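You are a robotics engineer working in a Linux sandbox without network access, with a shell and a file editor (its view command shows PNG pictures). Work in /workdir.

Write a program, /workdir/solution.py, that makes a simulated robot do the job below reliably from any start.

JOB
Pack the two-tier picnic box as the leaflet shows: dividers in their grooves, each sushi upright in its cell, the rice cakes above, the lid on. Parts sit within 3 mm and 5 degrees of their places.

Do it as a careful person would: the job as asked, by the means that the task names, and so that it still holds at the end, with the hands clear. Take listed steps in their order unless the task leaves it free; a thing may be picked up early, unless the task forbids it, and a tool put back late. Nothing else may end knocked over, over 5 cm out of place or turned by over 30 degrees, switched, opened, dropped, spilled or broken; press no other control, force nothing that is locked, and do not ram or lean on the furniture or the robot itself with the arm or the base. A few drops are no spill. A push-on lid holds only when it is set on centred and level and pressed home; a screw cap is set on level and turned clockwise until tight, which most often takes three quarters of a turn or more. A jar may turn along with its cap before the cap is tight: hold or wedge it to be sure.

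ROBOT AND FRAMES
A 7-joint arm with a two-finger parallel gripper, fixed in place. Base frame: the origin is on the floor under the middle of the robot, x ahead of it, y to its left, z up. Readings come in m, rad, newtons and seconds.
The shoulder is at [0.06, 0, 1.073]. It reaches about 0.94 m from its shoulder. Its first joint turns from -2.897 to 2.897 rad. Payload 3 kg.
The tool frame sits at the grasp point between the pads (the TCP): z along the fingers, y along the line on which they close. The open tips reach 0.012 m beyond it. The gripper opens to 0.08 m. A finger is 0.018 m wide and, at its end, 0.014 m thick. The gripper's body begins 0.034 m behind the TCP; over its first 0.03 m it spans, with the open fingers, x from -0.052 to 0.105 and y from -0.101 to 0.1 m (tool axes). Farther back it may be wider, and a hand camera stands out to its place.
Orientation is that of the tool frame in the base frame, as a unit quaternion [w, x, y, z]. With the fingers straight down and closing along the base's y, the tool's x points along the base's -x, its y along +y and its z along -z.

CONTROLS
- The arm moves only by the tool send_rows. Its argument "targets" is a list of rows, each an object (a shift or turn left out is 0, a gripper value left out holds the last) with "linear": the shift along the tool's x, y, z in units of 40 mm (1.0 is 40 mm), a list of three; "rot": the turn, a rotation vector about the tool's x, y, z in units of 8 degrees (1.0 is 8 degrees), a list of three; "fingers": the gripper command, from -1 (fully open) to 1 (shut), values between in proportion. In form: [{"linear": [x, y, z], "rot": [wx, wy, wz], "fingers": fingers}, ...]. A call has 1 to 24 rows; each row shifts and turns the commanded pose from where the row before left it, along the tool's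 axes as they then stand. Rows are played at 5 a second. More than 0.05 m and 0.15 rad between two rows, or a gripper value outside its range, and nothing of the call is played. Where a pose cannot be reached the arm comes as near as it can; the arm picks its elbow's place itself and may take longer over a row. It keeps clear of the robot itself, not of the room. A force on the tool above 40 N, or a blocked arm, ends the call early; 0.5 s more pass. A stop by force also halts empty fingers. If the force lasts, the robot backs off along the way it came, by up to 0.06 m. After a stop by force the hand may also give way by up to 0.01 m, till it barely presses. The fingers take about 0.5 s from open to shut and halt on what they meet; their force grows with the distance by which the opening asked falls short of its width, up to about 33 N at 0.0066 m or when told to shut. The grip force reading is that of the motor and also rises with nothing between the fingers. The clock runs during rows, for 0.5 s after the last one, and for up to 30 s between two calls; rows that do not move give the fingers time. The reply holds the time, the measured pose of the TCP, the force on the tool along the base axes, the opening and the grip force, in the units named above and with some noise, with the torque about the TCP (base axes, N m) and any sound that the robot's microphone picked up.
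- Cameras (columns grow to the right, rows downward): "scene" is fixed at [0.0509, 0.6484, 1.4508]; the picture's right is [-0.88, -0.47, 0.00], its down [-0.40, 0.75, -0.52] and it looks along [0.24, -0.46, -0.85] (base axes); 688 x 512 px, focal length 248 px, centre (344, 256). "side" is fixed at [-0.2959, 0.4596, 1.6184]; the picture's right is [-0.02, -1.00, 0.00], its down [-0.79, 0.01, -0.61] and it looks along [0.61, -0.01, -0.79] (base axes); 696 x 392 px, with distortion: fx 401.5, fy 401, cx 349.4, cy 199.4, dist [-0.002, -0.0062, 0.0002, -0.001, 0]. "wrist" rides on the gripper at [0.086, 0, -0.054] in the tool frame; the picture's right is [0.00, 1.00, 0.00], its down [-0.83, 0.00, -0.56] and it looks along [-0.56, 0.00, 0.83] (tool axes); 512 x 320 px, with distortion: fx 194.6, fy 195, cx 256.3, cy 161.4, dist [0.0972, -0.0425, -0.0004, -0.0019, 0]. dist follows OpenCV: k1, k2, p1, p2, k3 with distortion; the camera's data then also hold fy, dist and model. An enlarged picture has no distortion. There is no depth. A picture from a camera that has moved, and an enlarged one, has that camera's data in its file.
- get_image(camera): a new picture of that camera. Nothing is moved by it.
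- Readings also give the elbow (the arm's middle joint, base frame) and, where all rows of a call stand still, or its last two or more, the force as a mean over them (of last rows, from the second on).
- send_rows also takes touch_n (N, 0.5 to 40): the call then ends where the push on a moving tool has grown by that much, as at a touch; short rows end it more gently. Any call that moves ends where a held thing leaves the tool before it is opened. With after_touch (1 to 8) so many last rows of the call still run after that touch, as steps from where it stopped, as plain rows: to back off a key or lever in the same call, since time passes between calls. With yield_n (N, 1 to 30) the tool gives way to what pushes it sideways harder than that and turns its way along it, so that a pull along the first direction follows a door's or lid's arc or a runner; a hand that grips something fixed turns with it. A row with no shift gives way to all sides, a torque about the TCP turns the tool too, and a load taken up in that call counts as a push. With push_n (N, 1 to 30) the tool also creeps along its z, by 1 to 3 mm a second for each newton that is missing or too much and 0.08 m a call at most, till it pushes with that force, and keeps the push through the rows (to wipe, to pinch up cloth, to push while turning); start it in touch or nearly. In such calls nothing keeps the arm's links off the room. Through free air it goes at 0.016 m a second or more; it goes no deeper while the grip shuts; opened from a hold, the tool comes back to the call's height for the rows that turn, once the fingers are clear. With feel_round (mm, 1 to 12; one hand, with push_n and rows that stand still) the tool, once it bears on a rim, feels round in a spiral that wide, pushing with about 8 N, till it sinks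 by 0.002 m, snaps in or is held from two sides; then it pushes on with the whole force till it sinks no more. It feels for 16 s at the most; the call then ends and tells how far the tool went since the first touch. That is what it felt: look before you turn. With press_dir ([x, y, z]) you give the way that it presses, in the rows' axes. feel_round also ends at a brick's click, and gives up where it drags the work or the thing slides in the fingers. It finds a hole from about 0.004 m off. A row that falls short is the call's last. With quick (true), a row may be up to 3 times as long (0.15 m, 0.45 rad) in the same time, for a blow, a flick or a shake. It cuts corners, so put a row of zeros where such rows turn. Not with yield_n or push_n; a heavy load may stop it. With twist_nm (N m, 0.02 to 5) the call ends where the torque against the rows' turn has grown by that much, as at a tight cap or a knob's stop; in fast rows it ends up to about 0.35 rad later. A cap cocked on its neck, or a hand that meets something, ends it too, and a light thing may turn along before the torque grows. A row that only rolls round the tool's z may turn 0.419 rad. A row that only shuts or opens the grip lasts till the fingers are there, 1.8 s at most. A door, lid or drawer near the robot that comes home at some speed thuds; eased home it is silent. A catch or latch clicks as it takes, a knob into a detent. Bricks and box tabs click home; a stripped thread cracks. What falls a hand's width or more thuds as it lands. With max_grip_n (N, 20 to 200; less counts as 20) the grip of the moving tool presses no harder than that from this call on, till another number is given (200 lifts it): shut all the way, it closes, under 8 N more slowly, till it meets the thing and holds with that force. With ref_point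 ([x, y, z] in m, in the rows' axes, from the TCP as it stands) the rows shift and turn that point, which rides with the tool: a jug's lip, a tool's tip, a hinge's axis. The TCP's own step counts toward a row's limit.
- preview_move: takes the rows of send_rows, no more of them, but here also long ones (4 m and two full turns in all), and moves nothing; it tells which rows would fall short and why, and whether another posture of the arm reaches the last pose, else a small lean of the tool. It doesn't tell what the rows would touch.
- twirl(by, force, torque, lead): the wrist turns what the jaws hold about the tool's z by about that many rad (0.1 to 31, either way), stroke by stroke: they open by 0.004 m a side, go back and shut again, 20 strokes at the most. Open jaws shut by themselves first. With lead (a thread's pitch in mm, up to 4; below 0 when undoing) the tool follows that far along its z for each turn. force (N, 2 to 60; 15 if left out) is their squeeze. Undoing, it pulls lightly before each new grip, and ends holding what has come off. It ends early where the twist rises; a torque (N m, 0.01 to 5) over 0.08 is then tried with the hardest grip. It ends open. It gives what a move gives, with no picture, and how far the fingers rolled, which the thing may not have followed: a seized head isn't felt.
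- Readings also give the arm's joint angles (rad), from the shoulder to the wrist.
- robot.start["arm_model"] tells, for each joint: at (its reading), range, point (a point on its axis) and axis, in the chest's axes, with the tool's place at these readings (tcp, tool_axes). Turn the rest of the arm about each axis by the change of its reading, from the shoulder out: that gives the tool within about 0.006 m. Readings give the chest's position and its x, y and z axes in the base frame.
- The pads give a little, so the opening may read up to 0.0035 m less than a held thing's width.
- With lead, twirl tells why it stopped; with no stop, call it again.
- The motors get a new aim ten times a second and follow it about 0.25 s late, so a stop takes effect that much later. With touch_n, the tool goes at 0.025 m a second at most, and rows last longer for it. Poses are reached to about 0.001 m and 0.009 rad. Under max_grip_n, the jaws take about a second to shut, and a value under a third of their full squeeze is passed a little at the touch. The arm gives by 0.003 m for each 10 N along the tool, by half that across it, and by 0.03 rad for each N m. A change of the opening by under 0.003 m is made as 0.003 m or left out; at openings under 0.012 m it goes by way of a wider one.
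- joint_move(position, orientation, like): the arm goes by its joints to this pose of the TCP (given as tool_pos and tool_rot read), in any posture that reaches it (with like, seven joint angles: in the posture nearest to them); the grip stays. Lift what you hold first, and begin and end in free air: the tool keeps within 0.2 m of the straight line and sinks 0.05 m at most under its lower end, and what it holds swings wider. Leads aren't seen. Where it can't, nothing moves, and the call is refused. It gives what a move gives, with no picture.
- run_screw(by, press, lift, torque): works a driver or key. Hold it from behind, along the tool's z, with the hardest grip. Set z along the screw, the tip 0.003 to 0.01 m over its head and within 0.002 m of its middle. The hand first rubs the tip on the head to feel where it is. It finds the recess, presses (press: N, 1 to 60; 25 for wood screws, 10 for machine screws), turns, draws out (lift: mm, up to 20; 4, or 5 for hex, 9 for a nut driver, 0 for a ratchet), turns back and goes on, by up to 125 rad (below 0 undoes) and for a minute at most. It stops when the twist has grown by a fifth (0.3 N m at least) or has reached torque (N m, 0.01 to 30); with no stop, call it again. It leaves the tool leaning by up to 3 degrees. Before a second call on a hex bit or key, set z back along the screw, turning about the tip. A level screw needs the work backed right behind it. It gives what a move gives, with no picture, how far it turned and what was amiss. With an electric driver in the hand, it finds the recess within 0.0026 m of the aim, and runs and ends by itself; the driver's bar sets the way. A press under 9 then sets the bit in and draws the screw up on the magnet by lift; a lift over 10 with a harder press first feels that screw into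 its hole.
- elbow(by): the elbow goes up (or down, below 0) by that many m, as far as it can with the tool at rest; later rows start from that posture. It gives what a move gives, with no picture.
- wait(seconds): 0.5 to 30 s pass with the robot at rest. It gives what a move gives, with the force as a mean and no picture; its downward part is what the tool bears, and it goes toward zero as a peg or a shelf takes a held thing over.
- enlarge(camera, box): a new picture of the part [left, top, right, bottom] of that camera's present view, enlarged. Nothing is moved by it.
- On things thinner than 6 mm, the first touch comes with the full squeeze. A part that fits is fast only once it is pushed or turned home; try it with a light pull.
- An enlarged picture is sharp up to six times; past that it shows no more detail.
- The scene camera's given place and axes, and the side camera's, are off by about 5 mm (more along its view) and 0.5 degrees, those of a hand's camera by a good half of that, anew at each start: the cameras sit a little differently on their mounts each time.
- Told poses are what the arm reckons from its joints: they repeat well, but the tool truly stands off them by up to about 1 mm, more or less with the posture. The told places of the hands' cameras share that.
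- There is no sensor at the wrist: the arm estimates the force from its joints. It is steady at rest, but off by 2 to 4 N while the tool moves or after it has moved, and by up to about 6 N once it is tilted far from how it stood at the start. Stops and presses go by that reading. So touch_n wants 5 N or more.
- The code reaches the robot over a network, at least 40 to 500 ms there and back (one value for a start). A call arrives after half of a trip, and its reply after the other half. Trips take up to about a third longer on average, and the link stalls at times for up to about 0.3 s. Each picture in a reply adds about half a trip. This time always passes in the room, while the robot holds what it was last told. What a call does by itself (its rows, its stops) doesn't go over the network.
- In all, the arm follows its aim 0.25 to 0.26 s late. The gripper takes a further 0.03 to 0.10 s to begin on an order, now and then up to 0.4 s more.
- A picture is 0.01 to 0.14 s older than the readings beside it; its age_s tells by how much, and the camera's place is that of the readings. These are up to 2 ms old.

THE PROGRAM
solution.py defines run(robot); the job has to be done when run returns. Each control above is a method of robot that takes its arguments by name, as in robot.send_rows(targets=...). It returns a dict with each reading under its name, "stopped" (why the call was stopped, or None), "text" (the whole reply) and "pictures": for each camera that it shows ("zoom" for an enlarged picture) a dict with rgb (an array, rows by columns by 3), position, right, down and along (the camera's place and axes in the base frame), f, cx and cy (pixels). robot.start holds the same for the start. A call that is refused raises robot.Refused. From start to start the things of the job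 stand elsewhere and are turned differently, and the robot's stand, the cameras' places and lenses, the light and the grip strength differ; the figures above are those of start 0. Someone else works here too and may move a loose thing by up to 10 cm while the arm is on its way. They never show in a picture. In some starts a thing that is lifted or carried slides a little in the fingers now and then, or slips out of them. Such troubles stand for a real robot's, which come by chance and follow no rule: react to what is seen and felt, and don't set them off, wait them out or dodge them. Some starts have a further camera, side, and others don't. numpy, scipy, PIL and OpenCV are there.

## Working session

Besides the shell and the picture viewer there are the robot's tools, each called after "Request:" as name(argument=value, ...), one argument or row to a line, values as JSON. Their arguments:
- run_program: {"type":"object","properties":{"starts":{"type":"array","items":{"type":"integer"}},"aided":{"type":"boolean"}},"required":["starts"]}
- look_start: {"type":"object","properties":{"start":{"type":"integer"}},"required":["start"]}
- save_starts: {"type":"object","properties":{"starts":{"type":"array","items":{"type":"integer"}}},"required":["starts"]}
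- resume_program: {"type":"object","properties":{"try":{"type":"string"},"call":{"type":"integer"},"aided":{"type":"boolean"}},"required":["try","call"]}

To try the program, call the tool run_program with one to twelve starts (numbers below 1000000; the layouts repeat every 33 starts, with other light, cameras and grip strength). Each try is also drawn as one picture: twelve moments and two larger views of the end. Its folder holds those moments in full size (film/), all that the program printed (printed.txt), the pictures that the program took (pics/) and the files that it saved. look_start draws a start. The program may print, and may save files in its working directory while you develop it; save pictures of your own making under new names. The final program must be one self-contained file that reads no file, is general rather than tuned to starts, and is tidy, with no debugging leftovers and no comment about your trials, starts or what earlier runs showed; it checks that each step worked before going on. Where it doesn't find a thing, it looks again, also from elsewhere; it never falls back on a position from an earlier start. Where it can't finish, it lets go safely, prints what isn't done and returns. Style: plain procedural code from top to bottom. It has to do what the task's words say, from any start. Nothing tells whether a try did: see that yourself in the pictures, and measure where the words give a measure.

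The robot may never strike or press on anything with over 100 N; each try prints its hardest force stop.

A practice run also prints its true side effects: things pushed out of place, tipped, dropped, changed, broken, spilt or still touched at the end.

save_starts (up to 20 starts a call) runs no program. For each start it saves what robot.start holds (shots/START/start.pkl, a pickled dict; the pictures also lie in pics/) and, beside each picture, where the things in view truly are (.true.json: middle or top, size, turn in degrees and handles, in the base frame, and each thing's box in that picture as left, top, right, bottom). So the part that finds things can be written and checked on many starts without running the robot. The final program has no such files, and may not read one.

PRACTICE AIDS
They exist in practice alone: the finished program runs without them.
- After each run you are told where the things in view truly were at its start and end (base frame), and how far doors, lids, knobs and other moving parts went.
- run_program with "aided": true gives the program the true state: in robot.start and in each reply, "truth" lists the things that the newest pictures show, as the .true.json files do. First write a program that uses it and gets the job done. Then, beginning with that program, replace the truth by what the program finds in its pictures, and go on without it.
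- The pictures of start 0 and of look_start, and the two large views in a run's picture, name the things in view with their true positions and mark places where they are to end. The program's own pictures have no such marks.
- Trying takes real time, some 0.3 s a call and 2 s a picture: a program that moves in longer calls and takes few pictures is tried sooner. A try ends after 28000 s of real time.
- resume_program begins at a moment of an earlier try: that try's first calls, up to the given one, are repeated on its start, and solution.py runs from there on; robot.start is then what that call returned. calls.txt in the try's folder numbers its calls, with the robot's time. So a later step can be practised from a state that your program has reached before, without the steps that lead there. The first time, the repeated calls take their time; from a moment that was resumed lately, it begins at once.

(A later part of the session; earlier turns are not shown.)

```bash
cd /workdir && ls runs/011_start1; sed -n '/^_run = run/,$p' runs/011_start1/solution.py | tail -n +9 | head -70; grep -h "TRIAL\|DROP" runs/011_*/log.txt | cut -c1-260 | head -40
```

```text
calls.txt
film
film.png
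log.txt
pics
printed.txt
recs.pkl
solution.py
def _width(p, th):
    col = FOOD[th.kind][0] if FOOD[th.kind][2] != 'roll' else 'white'
    m = np.zeros_like(p.open_view); cover(p, apply(th.place, hull(th.kind, 3 * MM)), m, 1)
    if col == 'white':
        m = np.zeros_like(p.open_view); cover(p, apply(th.place, circle(14 * MM, 27.6 * MM)[0]), m, 1); col = FOOD[th.kind][0]
    k = (likeness(p, col) > .5) & (m > 0); ys, xs = np.nonzero(k)
    if len(xs) < 20: return 0, 0
    d = project(p, centre(th))[1] / p.focal[0] * 1e3
    return 4 * xs.std() * d, 4 * ys.std() * d
def _trial(th, seq, tip, drop, rel, lean=0):
    R = hand(bearing(centre(th) - now.shoulder), lean * DEG); wide = 0.058 if th.kind in ('pink', 'green') else 0.048
    def tool(): return pose(th.place[:3, 3] + (tip + 4) * MM * UP - R @ [0, 0, 0.008], R)
    H = raised(tool(), 0.045); travel(H, wide); settle(H); p = look(th); S = [20 * MM, 20 * MM, 0, 0, 0, 0]
    th.place = fit([p], model(th.kind), th.place, S, FINE)[0]; w0 = _width(p, th); P0 = th.place.copy(); T = tool()
    follow(line(now.tool, T, 0.012)); settle(T); o = []
    for q in seq:
        s = set_opening(q * MM, 3); o.append(f"{q}:{now.opening*1e3:.1f}/{now.squeeze:.1f}" + ('!' if s else ''))
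    T = now.tool.copy(); s = follow(line(now.tool, raised(T, 0.03), 0.015) + line(raised(T, 0.03), raised(T, drop * MM), 0.008)); settle(raised(T, drop * MM))
    o.append(f"up {now.opening*1e3:.1f}/{now.squeeze:.1f}" + ('!' if s else ''))
    p = look(th); _rec('inhand', [p], kind=th.kind, start=raised(P0, drop * MM), place=raised(P0, drop * MM), share=0); e = _err(th.kind, raised(P0, drop * MM)); dT = (now.tool - T)[:3, 3]
    set_opening(rel * MM, 4); follow(line(now.tool, H, 0.015), wide); settle(H); p = look(th)
    th.place, sh = fit([p], model(th.kind), th.place, S, np.r_[10 * MM, FINE]); w1 = _width(p, th); _rec('after', [p], kind=th.kind, start=P0, place=th.place, share=sh)
    d = R.T @ ((th.place - P0)[:3, 3] - dT * [1, 1, 0]) * 1e3
    _log('TRIAL', th.kind, f'tip{tip} drop{drop} rel{rel} lean{lean}', *o, e, f'w {w0[0]:.1f}x{w0[1]:.1f}>{w1[0]:.1f}x{w1[1]:.1f} moved {d[:2]} sh{sh:.2f}')
def _exp(robot):
    import os
    v = int(os.getcwd().split('start')[-1].split('/')[0]) // 33 % 4 if 'start' in os.getcwd() else 0
    _log('cwd', os.getcwd())
    begin(robot); survey(); v = int(abs(now.correction[0, 3]) * 1e7) % 2
    R = [[31.5], [35, 32], [33.5, 30.5], [36, 33, 30]]; D = [[29], [31], [34, 31], [35, 32, 29], [33, 30]]; C = [[40.5], [43, 40], [44.5, 41.5, 38.5], [37.3]]
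    n = dict(roll=v, dome=v * 3, cake=0)
    for th in sorted(loose(*FOOD), key=lambda t: bearing(centre(t) - now.shoulder)):
        if length((centre(th) - now.shoulder)[:2]) > 0.75: continue
        try: examine(th)
        except Trouble: continue
        if tilt(th.place) > 6 * DEG: continue
        th.place[:3, :3] = np.eye(3); sh = FOOD[th.kind][2]; i = n[sh]; n[sh] += 1
        if sh == 'roll':
            for tip in (16, 16, 19): _trial(th, R[i % 4], tip, 25.5 - tip, 38)
        if sh == 'dome':
            for tip, rel in ((10.5, 37), (10.5, 44), (13, 37), (15.5, 37)): _trial(th, D[i % 5], tip, 25.5 - tip, rel)
        if sh == 'cake':
            for _ in range(2): _trial(th, C[i % 4], 9, 1, 47)
_run = _exp
[ 106.3 c70 p28] TRIAL green tip9 drop1 rel47 lean0 40.5:40.3/0.9! up 40.3/1.2  w 43.9x39.3>43.7x39.3 moved [-0.2 -1.1] sh0.97
[ 123.1 c87 p31] TRIAL green tip9 drop1 rel47 lean0 40.5:40.6/1.5! up 40.6/1.5  w 43.6x39.2>43.9x39.5 moved [-0.1 -1.5] sh0.98
[ 159.1 c116 p40] TRIAL pink tip9 drop1 rel47 lean0 43:42.6/0.6 40:40.0/1.7! up 40.0/1.3  w 43.0x38.8>43.2x39.0 moved [-0.1 -1. ] sh0.95
[ 173.4 c130 p43] TRIAL pink tip9 drop1 rel47 lean0 43:43.2/0.3 40:39.5/1.6! up 39.6/1.6  w 43.3x39.0>43.1x39.0 moved [ 0.2 -1.8] sh0.92
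[ 204.6 c154 p49] TRIAL pink tip9 drop1 rel47 lean0 44.5:44.6/0.0 41.5:41.9/0.1 38.5:38.4/1.7! up 38.4/1.8  w 43.2x38.9>43.1x38.8 moved [ 0.1 -1. ] sh0.92
[ 217.4 c165 p52] TRIAL pink tip9 drop1 rel47 lean0 44.5:44.3/0.0 41.5:41.5/0.6! 38.5:39.0/1.9 up 39.0/1.7  w 43.2x38.8>43.1x38.8 moved [ 0.4 -1.2] sh0.90
[ 250.5 c191 p58] TRIAL egg tip10.5 drop15.0 rel37 lean0 29:29.6/3.0 up 29.6/2.5 ERR[-0.4 -0.1  0.3] tilt1 w 35.5x31.0>35.5x31.0 moved [-0.3 -0.7] sh0.96
[ 265.7 c206 p61] TRIAL egg tip10.5 drop15.0 rel44 lean0 29:29.3/3.3 up 29.3/2.7 ERR[ 0.9 -0.3 -0.7] tilt1 w 35.5x31.0>35.6x31.0 moved [-0.3 -0.5] sh0.96
[ 281.1 c221 p64] TRIAL egg tip13 drop12.5 rel37 lean0 29:29.5/0.7! up 29.3/0.2 ERR[-0.2 -0.3 12.8] tilt0 w 35.5x31.0>31.9x31.1 moved [-0.9 -1.1] sh0.57
[ 294.9 c234 p67] TRIAL egg tip15.5 drop10.0 rel37 lean0 29:29.3/0.1 up 29.3/0.0 ERR[-0.  -0.3 10.3] tilt0 w 31.8x31.2>31.8x31.1 moved [ 0.7 -1.4] sh0.57
[ 325.1 c257 p73] TRIAL salmon tip10.5 drop15.0 rel37 lean0 31:31.3/0.8 up 31.3/0.8 ERR[-0.7 -0.3  0.5] tilt2 w 35.2x31.3>35.1x31.3 moved [-0.  -0.9] sh0.97
[ 338.9 c271 p76] TRIAL salmon tip10.5 drop15.0 rel44 lean0 31:28.5/3.0! up 31.5/0.1 ERR[ 0.3 -1.2 15.5] tilt0 w 35.1x31.3>35.2x31.4 moved [ 0.1 -0. ] sh0.97
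[ 349.8 c281 p79] TRIAL salmon tip13 drop12.5 rel37 lean0 31:30.8/1.3! up 30.7/0.0 ERR[-0.5 -0.  13. ] tilt0 w 35.2x31.4>33.4x31.4 moved [-0.2 -1.2] sh0.80
[ 367.4 c299 p82] TRIAL salmon tip15.5 drop10.0 rel37 lean0 31:30.8/0.7 up 30.8/0.6 ERR[ 0.  -0.6  0.5] tilt1 w 33.3x31.4>33.3x31.4 moved [ 0.1 -1. ] sh0.76
[ 399.8 c324 p88] TRIAL tuna tip10.5 drop15.0 rel37 lean0 34:33.8/0.1 31:31.1/1.1! up 31.1/1.1 ERR[-0.2 -0.7  0.3] tilt1 w 35.3x30.5>35.2x30.6 moved [ 0.2 -0.5] sh0.95
[ 420.7 c346 p91] TRIAL tuna tip10.5 drop15.0 rel44 lean0 34:34.1/0.2 31:31.5/0.9 up 31.5/1.0 ERR[ 0.3 -0.3  0.3] tilt0 w 35.2x30.5>35.2x30.4 moved [0.6 0.1] sh0.94
[ 439.6 c365 p94] TRIAL tuna tip13 drop12.5 rel37 lean0 34:34.5/0.0 31:29.5/1.8 up 29.6/1.9 ERR[ 0.2 -1.1  0.8] tilt1 w 35.2x30.6>35.3x30.6 moved [ 0.1 -0.6] sh0.95
[ 454.4 c379 p97] TRIAL tuna tip15.5 drop10.0 rel37 lean0 34:33.5/0.2 31:30.7/0.1! up 30.8/0.7 ERR[-0.6 -1.   0.3] tilt0 w 35.2x30.7>35.2x30.7 moved [-0.1 -0.3] sh0.95
[ 481.7 c399 p103] TRIAL cucumber tip16 drop9.5 rel38 lean0 31.5:29.3/4.3! up 31.9/0.0 ERR[-0.3  0.1 10.3] tilt0 w 18.5x14.4>17.7x14.4 moved [ 0.1 -1.2] sh0.56
[ 495.2 c412 p106] TRIAL cucumber tip16 drop9.5 rel38 lean0 31.5:31.9/0.6 up 31.9/0.0 ERR[ 0.4 -0.7 10.3] tilt0 w 17.6x14.4>17.6x14.5 moved [-0.6 -0.3] sh0.60
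[ 508.1 c424 p109] TRIAL cucumber tip19 drop6.5 rel38 lean0 31.5:31.9/0.1 up 31.9/0.1 ERR[-0.1 -0.8  7.3] tilt0 w 17.6x14.6>17.6x14.6 moved [-0.3 -0.2] sh0.58
[ 538.3 c446 p115] TRIAL plum tip16 drop9.5 rel38 lean0 35:34.8/0.0 32:32.1/0.9 up 32.1/1.2  w 19.7x15.3>19.7x15.3 moved [-0.2 -1.1] sh0.86
[ 556.1 c464 p118] TRIAL plum tip16 drop9.5 rel38 lean0 35:35.1/0.1 32:32.2/0.5 up 32.2/0.2  w 19.7x15.3>19.7x15.4 moved [ 0.1 -0.3] sh0.90
[ 574.3 c482 p121] TRIAL plum tip19 drop6.5 rel38 lean0 35:35.2/0.0 32:30.2/1.4 up 30.2/1.7  w 19.7x15.5>19.7x15.5 moved [ 0.4 -1.4] sh0.89
[ 612.7 c514 p130] TRIAL salmon tip10.5 drop15.0 rel37 lean0 35:35.0/0.1 32:32.2/0.5 29:28.9/3.0! up 28.9/2.6 ERR[-0.2 -0.7  0.3] tilt1 w 35.2x30.6>35.2x30.6 moved [ 0.1 -1.2] sh0.95
[ 631.4 c533 p133] TRIAL salmon tip10.5 drop15.0 rel44 lean0 35:34.8/0.1 32:32.1/1.3! 29:28.9/2.9! up 28.9/2.8 ERR[ 0.  -0.7  0.3] tilt1 w 35.2x30.6>35.1x30.6 moved [-0.  -0.4] sh0.96
[ 654.0 c556 p136] TRIAL salmon tip13 drop12.5 rel37 lean0 35:34.8/0.1 32:32.0/0.3 29:29.6/2.6 up 29.6/2.5 ERR[-0.3 -1.5 -0.2] tilt1 w 35.2x30.7>35.2x30.8 moved [-0.1 -0.2] sh0.95
[ 675.3 c577 p139] TRIAL salmon tip15.5 drop10.0 rel37 lean0 35:34.6/0.1 32:31.7/1.0 29:29.3/1.6 up 29.3/2.2 ERR[ 1.3 -1.   1.3] tilt1 w 35.1x30.7>35.1x30.8 moved [0.3 0.1] sh0.96
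[ 710.7 c606 p146] TRIAL egg tip10.5 drop15.0 rel37 lean0 33:33.1/0.7 30:29.6/2.0! up 29.6/2.5 ERR[ 0.3 -1.4  1.3] tilt0 w 34.9x30.4>34.9x30.4 moved [-0.3 -0. ] sh0.94
[ 726.8 c622 p149] TRIAL egg tip10.5 drop15.0 rel44 lean0 33:32.8/0.8 30:30.2/1.6 up 30.2/2.1 ERR[ 0.5 -0.7  0.3] tilt0 w 34.9x30.5>34.8x30.4 moved [ 0.5 -0.3] sh0.94
[ 740.6 c635 p152] TRIAL egg tip13 drop12.5 rel37 lean0 33:33.3/0.2 30:29.8/1.6! up 29.8/1.5 ERR[-0.2 -0.1  0.8] tilt0 w 34.8x30.4>34.8x30.5 moved [ 0.3 -0.4] sh0.94
[ 755.6 c649 p155] TRIAL egg tip15.5 drop10.0 rel37 lean0 33:32.8/0.0 30:30.2/0.9! up 30.2/1.2 ERR[ 0.  -0.5 -0.7] tilt0 w 34.8x30.6>34.8x30.6 moved [-0.1 -0.3] sh0.94
[  80.3 c49 p22] TRIAL green tip9 drop1 rel47 lean0 40.5:40.3/0.9! up 40.3/1.1  w 43.5x38.8>43.5x38.7 moved [-0.   0.7] sh0.95
[  90.4 c61 p25] TRIAL green tip9 drop1 rel47 lean0 40.5:40.6/1.2 up 40.6/1.2!  w 43.5x38.8>43.6x38.8 moved [0.4 0.6] sh0.97
[ 125.7 c91 p34] TRIAL pink tip9 drop1 rel47 lean0 43:42.7/0.1 40:40.0/1.2! up 40.0/1.3  w 42.9x38.9>43.0x39.1 moved [-0.2  0.9] sh0.92
[ 140.9 c106 p37] TRIAL pink tip9 drop1 rel47 lean0 43:43.0/0.0 40:39.3/1.3! up 39.3/1.5  w 43.0x38.9>43.0x39.0 moved [-0.8  0.5] sh0.88
[ 171.8 c131 p46] TRIAL salmon tip10.5 drop15.0 rel37 lean0 35:35.1/0.1! 32:32.3/0.4 29:29.0/3.0! up 29.0/2.8 ERR[-0.1 -0.4  0.1] tilt0 w 36.0x31.0>36.0x31.0 moved [-0.5  0.9] sh0.97
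[ 188.2 c148 p49] TRIAL salmon tip10.5 drop15.0 rel44 lean0 35:35.0/0.0 32:32.2/1.0 29:28.8/3.5! up 28.8/3.4 ERR[ 0.7 -0.5  0.1] tilt0 w 35.9x31.0>36.1x31.1 moved [-0.5  1.9] sh0.92
[ 207.3 c168 p52] TRIAL salmon tip13 drop12.5 rel37 lean0 35:34.9/0.2 32:32.1/0.8 29:28.8/3.2! up 28.8/3.2 ERR[ 0.3 -0.7 -0.4] tilt1 w 35.9x31.1>35.9x31.0 moved [-0.6  0.6] sh0.97
[ 224.2 c185 p55] TRIAL salmon tip15.5 drop10.0 rel37 lean0 35:34.9/0.1 32:31.9/0.3 29:28.6/2.7! up 28.6/2.7 ERR[-0.3  0.3  0.1] tilt1 w 35.8x31.1>36.0x31.2 moved [-0.5  0.7] sh0.97
```

```bash
cd /workdir && ls && wc -l dev/p*.py && cat dev/build.sh && cat dev/p7.py
```

```text
__pycache__
dev
pics
runs
shots
solution.py
start0
tmp
  206 dev/p1.py
  266 dev/p2.py
  182 dev/p3.py
  125 dev/p4.py
  229 dev/p5.py
  303 dev/p6.py
  392 dev/p7.py
 1703 total
#!/bin/sh
cd /workdir; cat dev/p[1-9].py > solution.py
for x in "$@"; do cat dev/$x.py >> solution.py; done
python3 -m py_compile solution.py && wc -l solution.py


# ---------------------------------------------------------------- planning grips

@dataclass
class Grip:
    cost: float
    tool: np.ndarray        # the tool's pose in the thing's frame
    wide: float             # the openings for coming near, for holding and for letting go
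    hold: float
    release: float


@dataclass
class Target:
    host: object            # a tier, or None for the table
    place: np.ndarray       # in the host's frame
    level: float = 0.0      # how far above the place the finger tips have to stay


# Each shape of food: the height at which it is held, and the three openings, in mm.
FOOD_GRIPS = {'dome': (17, 48, 31.5, 37), 'roll': (23, 48, 31.5, 37), 'cake': (13, 58, 40, 47)}


def grip_at(cost, point, contact, rotation, openings):
    """A grip that has a point of the thing at a contact point of the tool (both in mm)."""
    return Grip(cost, pose((point - rotation @ contact) * MM, rotation), *np.array(openings) * MM)


def list_grips(kind):
    grips, leans = [], np.array([0, -6, 6, -12, 12, -18, 18, -24, 24]) * DEG
    if kind in FOOD:
        waist, *openings = FOOD_GRIPS[FOOD[kind][2]]
        steep = np.array([side * angle for angle in range(32, 170, 8) for side in (1, -1)]) * DEG
        for lean, aside, depth in product(np.r_[leans, steep], (0, 4, -4), (8, 5)):
            cost = 0.1 * abs(aside) + 0.1 * (8 - depth) + 0.3 * abs(lean)
            grips.append(grip_at(cost, [0, 0, waist], [aside, 0, depth], hand(0, lean), openings))
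    elif kind in DIVIDER_LENGTH:
        for lean in leans:
            point = [-10 if kind == 'long' else 0, 0, 24]
            grips.append(grip_at(abs(lean), point, [0, 0, 0], hand(0, lean), (14, 0, 12)))
    elif kind == 'lid':
        for lean in leans:
            grips.append(grip_at(abs(lean), [-15, 0, 19], [0, 0, 5], hand(0, lean), (34, 0, 26)))
            grips.append(grip_at(abs(lean) + 1, [0, 0, 19], [0, 0, 5], hand(np.pi / 2, lean), (76, 0, 72)))
    else:
        for (x, y, cost), way, lean, roll in product(((0, -80.5, 0), (-92.5, 0, 0.3)), (1, -1), leans, (0, 4, 8)):
            along = np.array([-y, x, 0]) / np.hypot(x, y)
            rotation = turn(along * roll * DEG) @ hand(bearing(way * along), lean)
            grips.append(grip_at(cost + 2 * abs(lean) + 0.2 * roll, [x, y, 44], [0, 0, 2], rotation, (22, 0, 16)))
    roomy = [grip for grip in grips
             if box_distance(hand_boxes(grip.wide)[4:], apply(inverse(grip.tool), SURFACES[kind])) > 4 * MM]
    return sorted(roomy, key=lambda grip: grip.cost)


GRIPS = {kind: list_grips(kind) for kind in SURFACES}


def likenesses(kind):
    """The turns about the upright that leave a thing as it is."""
    return np.array([pose([0, 0, 0], spin(angle * DEG)) for angle in range(0, 360, 4 if kind in FOOD else 180)])


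def target_place(target):
    return target.place if target.host is None else target.host.place @ target.place


def set_poses(kind, target, grip):
    """Tool poses that set a thing on its target, and their costs; food may be let go a little above it."""
    place = target_place(target)
    tools = pose(place[:3, 3], np.eye(3)) @ likenesses(kind) @ pose([0, 0, 0], place[:3, :3]) @ grip
    if kind not in FOOD:
        return tools, np.zeros(len(tools))
    least = max(0.5 * MM, place[2, 3] + target.level - lowest(tools[0], hand_boxes(0.04)[:1]))
    drops = np.repeat(least + np.array([0, 2, 5, 9]) * MM, len(tools))
    tools = np.tile(tools, (4, 1, 1))
    tools[:, 2, 3] += drops
    return tools, 0.25 * drops / MM


def hindrances(thing, target):
    """The points that the hand has to keep clear of at a target."""
    passed = things('long', 'short') if target.level else []
    return around(obstacles(thing, *passed), target_place(target)[:3, 3])


def plan(thing, target):
    """The best way to take a thing so that it can be set on its target, as (cost, its pose, grip)."""
    here, there = around(obstacles(thing), centre(thing)), hindrances(thing, target)
    if thing.kind in FOOD and centre(thing)[2] > now.table + 16.5 * MM and tilt(thing.place) < 60 * DEG:
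        here = np.vstack([here, sheet_points([45 * MM] * 2, now.table + 9 * MM, 5 * MM) + centre(thing) * [1, 1, 0]])
    places, best = thing.place @ likenesses(thing.kind), (np.inf, None, None)
    for grip in GRIPS[thing.kind]:
        tools, costs = set_poses(thing.kind, target, grip.tool)
        easiest = grip.cost + np.min(strain(tools) + costs)
        if easiest >= best[0]:
            continue
        cost, index = best_tool(places @ grip.tool, 0, grip.wide, here, 5 * MM, MM, best[0] - easiest)
        if index is not None:
            total = best_tool(tools, costs + cost + grip.cost, grip.release, there, 3.5 * MM, 0.8 * MM, best[0])[0]
            best = min(best, (total, places[index], grip), key=lambda option: option[0])
    return best


# ---------------------------------------------------------------- taking and setting down

def backed(tool, distance):
    return nudged(tool, [0, 0, -distance, 0, 0, 0])


def rise(height):
    follow([within_reach(tool) for tool in line(now.tool, raised(now.tool, height), 0.015)])


def check_grip():
    """See whether the held thing is still there, and how it sits in the fingers."""
    thing, edges = now.held, model(now.held.kind)
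    picture = take(apply(carried(), hull(thing.kind, 10 * MM)))
    if thing.kind in FOOD:
        edges, spread = squashed_model(thing.kind, now.opening + 0.5 * MM), [3 * MM, 0.3 * MM, 3 * MM, 0, 8 * DEG, 0]
    elif thing.kind in DIVIDER_LENGTH:
        spread = [3 * MM, 0.3 * MM, 0.1 * MM, 0, 0.1 * DEG, 0.5 * DEG]
    else:
        spread = FREE / 4
    place, share = fit([picture], edges, carried(), spread, np.r_[10 * MM, FINE])
    if share < 0.35:
        thing.place, now.held = pose([*carried()[:2, 3], now.table], spin(bearing(carried()[:3, 0]))), None
        raise Trouble(f'the {thing.kind} piece is not in the fingers')
    change = inverse(carried()) @ place
    slid = length(apply(change, FOOD_MIDDLE) - FOOD_MIDDLE) > 1.8 * MM or tilt(change) > 5 * DEG
    if slid or thing.kind not in FOOD:
        now.grip = inverse(place) @ now.tool


def close_softly(grip):
    """Shut the fingers just enough to feel a piece of food."""
    for tighter in np.array([0, 1, 2]) * MM:
        set_opening(grip.hold - tighter)
        squeezes = []
        for _ in range(4):
            keep(now.robot.wait(seconds=0.5))
            squeezes.append(now.squeeze)
        if np.mean(squeezes[1:]) > 0.4:
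            return
        set_opening(grip.release)
    raise Trouble('the fingers feel nothing')


def pick(thing, place, grip, pictures):
    """Take a thing, after a last look from just above it."""
    travel(backed(place @ grip.tool, 0.04), grip.wide)
    last = look(thing)
    spread = FLAT / 4 if thing.kind not in FOOD else [5 * MM] * 3 + [0, 0, 0]
    share = fit([last], model(thing.kind), place, np.zeros(6), FINE[1:2])[1]
    if share < 0.4:
        raise Trouble(f'the {thing.kind} piece is not where it was')
    thing.host = None
    relocate(thing, fit([*pictures, last], model(thing.kind), place, spread, FINE[1:])[0])
    tool = thing.place @ grip.tool
    stopped = (follow(line(now.tool, backed(tool, 0.025), 0.02)) or follow(line(now.tool, tool, 0.005), touch_n=8)
               or settle(tool))
    if stopped and miss(tool)[0] > 2 * MM:
        follow(line(now.tool, backed(tool, 0.04), 0.015))
        raise Trouble(f'the fingers meet something beside the {thing.kind} piece')
    if thing.kind in FOOD:
        close_softly(grip)
    else:
        set_opening(grip.hold)
    now.held, now.grip, now.release = thing, inverse(thing.place) @ now.tool, grip.release
    if thing.kind in FOOD:
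        now.grip[1, 3] = 0
    rise(0.035)
    check_grip()


def set_pose(target):
    """The best tool pose for setting the held thing on its target."""
    tools, costs = set_poses(now.held.kind, target, now.grip)
    index = best_tool(tools, costs, now.release, hindrances(now.held, target), 3.5 * MM, 0.3 * MM, spare=0)[1]
    if index is None:
        raise Trouble(f'the {now.held.kind} piece cannot be set down as it is held')
    return tools[index]


def let_go():
    relocate(now.held, carried())
    now.held = None
    if set_opening(now.release):
        set_opening(now.release)
    follow([within_reach(tool) for tool in line(now.tool, backed(now.tool, 0.012), 0.006)])
    rise(0.05)


def set_down(target):
    """Carry the held thing to its target and let it go there."""
    kind, hover = now.held.kind, 0.055 if now.held.kind not in (*TIERS, 'lid') else 0.025
    for aside in np.array([0, 0, 1, -1, 2, -2]) * MM:
        if target.host is not None:
            track(target.host, raised(set_pose(target), hover))
        travel(raised(set_pose(target), hover))
        check_grip()
        tool = nudged(set_pose(target), [0, aside * (kind not in FOOD), 0, 0, 0, 0])
        settle(within_reach(raised(tool, hover - 5 * MM)))
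        if kind in FOOD:
            stopped = follow(line(now.tool, tool, 0.005), touch_n=8) or settle(tool, 0.3 * MM)
            seated = miss(tool)[0] < 2 * MM
        else:
            stopped = (follow(line(now.tool, raised(tool, 6 * MM), 0.003), touch_n=10)
                       or follow(line(now.tool, raised(tool, -8 * MM), 0.0015), touch_n=10))
            seated = stopped and now.tool[2, 3] - tool[2, 3] < (8 * MM if kind in DIVIDER_LENGTH else 2.5 * MM)
        if seated:
            thing = now.held
            let_go()
            offset = inverse(target_place(target)) @ thing.place
            relocate(thing, target_place(target) if kind not in FOOD else raised(thing.place, -offset[2, 3]))
            thing.host = target.host
            return
        rise(tool[2, 3] + hover - now.tool[2, 3])
    raise Trouble(f'the {kind} piece does not go into its place')


def table_targets(thing):
    """Ways to stand a piece of food on a free spot: upright, or tilted so that it falls or comes nearer to that."""
    spot = free_spot(centre(thing))
    for angle in (0, 12, -12, 24, -24, 85, -85):
        if abs(angle) < 30 or tilt(thing.place) > 100 * DEG:
            rotation = turn([0, angle * DEG, 0])
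            yield Target(None, pose(spot - (SURFACES[thing.kind] @ rotation[2]).min() * UP, rotation))


def restage(thing, pictures):
    """Move a piece of food to where it is easier to take."""
    for target in table_targets(thing):
        cost, place, grip = plan(thing, target)
        if grip is not None:
            pick(thing, place, grip, pictures)
            set_down(target)
            return
    raise Trouble(f'the {thing.kind} piece cannot be taken')


def put_away():
    """Set what is held back on the table."""
    thing = now.held
    if thing.kind in FOOD:
        for target in table_targets(thing):
            if np.isfinite(strain(set_poses(thing.kind, target, now.grip)[0]).min()):
                return set_down(target)
    set_down(Target(None, thing.place))


# ---------------------------------------------------------------- the job

DIVIDER_TOP = 25.2 * MM

# The leaflet's steps: what goes in which tier, where (mm; x to the right, y to the back) and how turned.
STEPS = [
    ('long', 'lower', 0, 26, 8, 0), ('long', 'lower', 0, -26, 8, 0),
    ('short', 'lower', -30, 0, 8, 90), ('short', 'lower', 30, 0, 8, 90),
    ('tuna', 'lower', -60, -52, 8, 0), ('tuna', 'lower', 60, 52, 8, 0),
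    ('salmon', 'lower', -60, 52, 8, 0), ('salmon', 'lower', 60, -52, 8, 0),
    ('plum', 'lower', 0, 0, 8, 0),
    ('cucumber', 'lower', -60, 0, 8, 0), ('cucumber', 'lower', 60, 0, 8, 0),
    ('egg', 'lower', 0, 52, 8, 0), ('egg', 'lower', 0, -52, 8, 0),
    ('upper', 'lower', 0, 0, 47, 0),
    ('plain', 'upper', 0, 0, 8, 90),
    ('pink', 'upper', -45, 37, 8, 0), ('pink', 'upper', -45, -37, 8, 0),
    ('green', 'upper', 45, 37, 8, 0), ('green', 'upper', 45, -37, 8, 0),
    ('lid', 'upper', 0, 0, 47, 0),
]


def step_target(step):
    kind, tier, x, y, z, angle = step
    level = DIVIDER_TOP if kind in FOOD and tier == 'lower' else 0.0
    return Target(things(tier)[0], pose(np.array([x, y, z]) * MM, spin(angle * DEG)), level)


def choose(kind):
    """The loose thing of this kind that is nearest to the robot."""
    if not loose(kind) and kind in DIVIDER_LENGTH:
        find_dividers()
    look_round(lambda: loose(kind))
    if not loose(kind):
        raise Trouble(f'no {kind} piece is to be seen')
    return min(loose(kind), key=lambda thing: length(centre(thing) - now.shoulder))


def grooves_in_reach(place, but=()):
    """Whether the dividers that are left could be set into the lower tier if it stood so."""
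    tier, known = things('lower')[0], now.things
    old, now.things = tier.place, [thing for thing in known if thing not in but]
    relocate(tier, place)
    reached = all(plan(loose(step[0])[0], step_target(step))[0] < 3.5 for step in STEPS[:4] if loose(step[0]))
    now.things = known
    relocate(tier, old)
    return reached


def bring_near():
    """Shift the lower tier a little if its grooves are out of reach, clearing food out of the way."""
    tier = things('lower')[0]
    if grooves_in_reach(tier.place):
        return
    toward, box, options = unit((now.shoulder - centre(tier)) * [1, 1, 0]), extent('lower')[None], []
    fixed = around(obstacles(*stack(tier), *things(*FOOD)), centre(tier), 0.25, 0.25)
    for shift, way, angle in product(np.arange(0, 100, 7.5) * MM, range(-60, 61, 20), range(-25, 26, 5)):
        place = pose(tier.place[:3, 3] + shift * spin(way * DEG) @ toward, spin(angle * DEG) @ tier.place[:3, :3])
        food = [thing for thing in loose(*FOOD) if box_distance(box, apply(inverse(place), [centre(thing)])) < 28 * MM]
        cost = abs(shift - 0.03) / 0.045 + abs(way) / 200 + abs(angle) / 60 + len(food) + 5 * (shift > 0.046)
        options.append((cost, place, food))
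    for _, place, food in sorted(options, key=lambda option: option[0]):
        if (box_distance(box, apply(inverse(place), fixed)) > 9 * MM
                and all(grooves_in_reach(pose(place[:3, 3] - spare * toward, place[:3, :3]), food) for spare in (6 * MM, 0))
                and colour_share('wood', apply(place, ring_points(TIER_HALF + 5 * MM, 8 * MM, 4 * MM))) < 0.03):
            break
    else:
        raise Trouble('the lower tier cannot be brought within reach')
    for thing in food:
        restage(thing, examine(thing))
    pictures = examine(tier)
    target = Target(None, pose([*place[:2, 3], tier.place[2, 3]], place[:3, :3]))
    _, start, grip = plan(tier, target)
    if grip is None:
        raise Trouble('the lower tier cannot be taken')
    pick(tier, start, grip, pictures)
    set_down(target)
    examine(tier)


def inspect(thing, target):
    """Look at a thing that has been set in its place. Returns how far off it is, in m and in rad."""
    host, slant = target.host, 22 * DEG
    headings = bearing(thing.place[:3, 1]) + np.array([-30, 0, 30, 150, 180, 210]) * DEG
    travel(viewpoint(centre(thing), 0.2, slant, headings if thing.kind in DIVIDER_LENGTH else None, but=[thing]))
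    picture = look(host)
    if thing.kind not in (*TIERS, 'lid'):
        refit(host, picture)
    if thing.kind in FOOD:
        edges, spread = food_model(thing.kind, True), [10 * MM, 10 * MM, 0, 0, 0, 0]
    else:
        edges, spread = model(thing.kind), [3 * MM, 3 * MM, 0, 0, 0, 3 * DEG]
    place, share = fit([picture], edges, thing.place, spread, np.r_[10 * MM, FINE])
    return inverse(target_place(target)) @ place, share


def pack(step):
    """Do one step of the leaflet."""
    if step[0] in ('long', 'short'):
        bring_near()
    target = step_target(step)
    thing = choose(step[0])
    for rounds in range(4):
        pictures = examine(thing)
        cost, place, grip = plan(thing, target)
        if thing.kind not in FOOD or cost < (10 if rounds == 0 else np.inf):
            break
        restage(thing, pictures)
    if grip is None:
        raise Trouble(f'the {thing.kind} piece cannot be taken')
    pick(thing, place, grip, pictures)
    set_down(target)
    inspect(thing, target)


def persist(action, *arguments, tries=5):
    """Do something, beginning anew when it goes wrong."""
    for attempt in range(tries):
        try:
            return action(*arguments)
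        except (Trouble, now.robot.Refused) as trouble:
            print(f'Trying again: {trouble}.')
            if now.held is not None:
                put_away()
            if attempt == tries - 1:
                raise Trouble(str(trouble))


def run(robot):
    left = list(STEPS)
    try:
        begin(robot)
        persist(survey)
        now.outline = [centre(thing)[:2] for thing in now.things]
        while left:
            persist(pack, left[0])
            left.pop(0)
    except (Trouble, robot.Refused) as trouble:
        print(f'Stopped: {trouble}. Not packed: {", ".join(step[0] for step in left)}.')
        if now.held is not None:
            let_go()
    rise(0.08)
```

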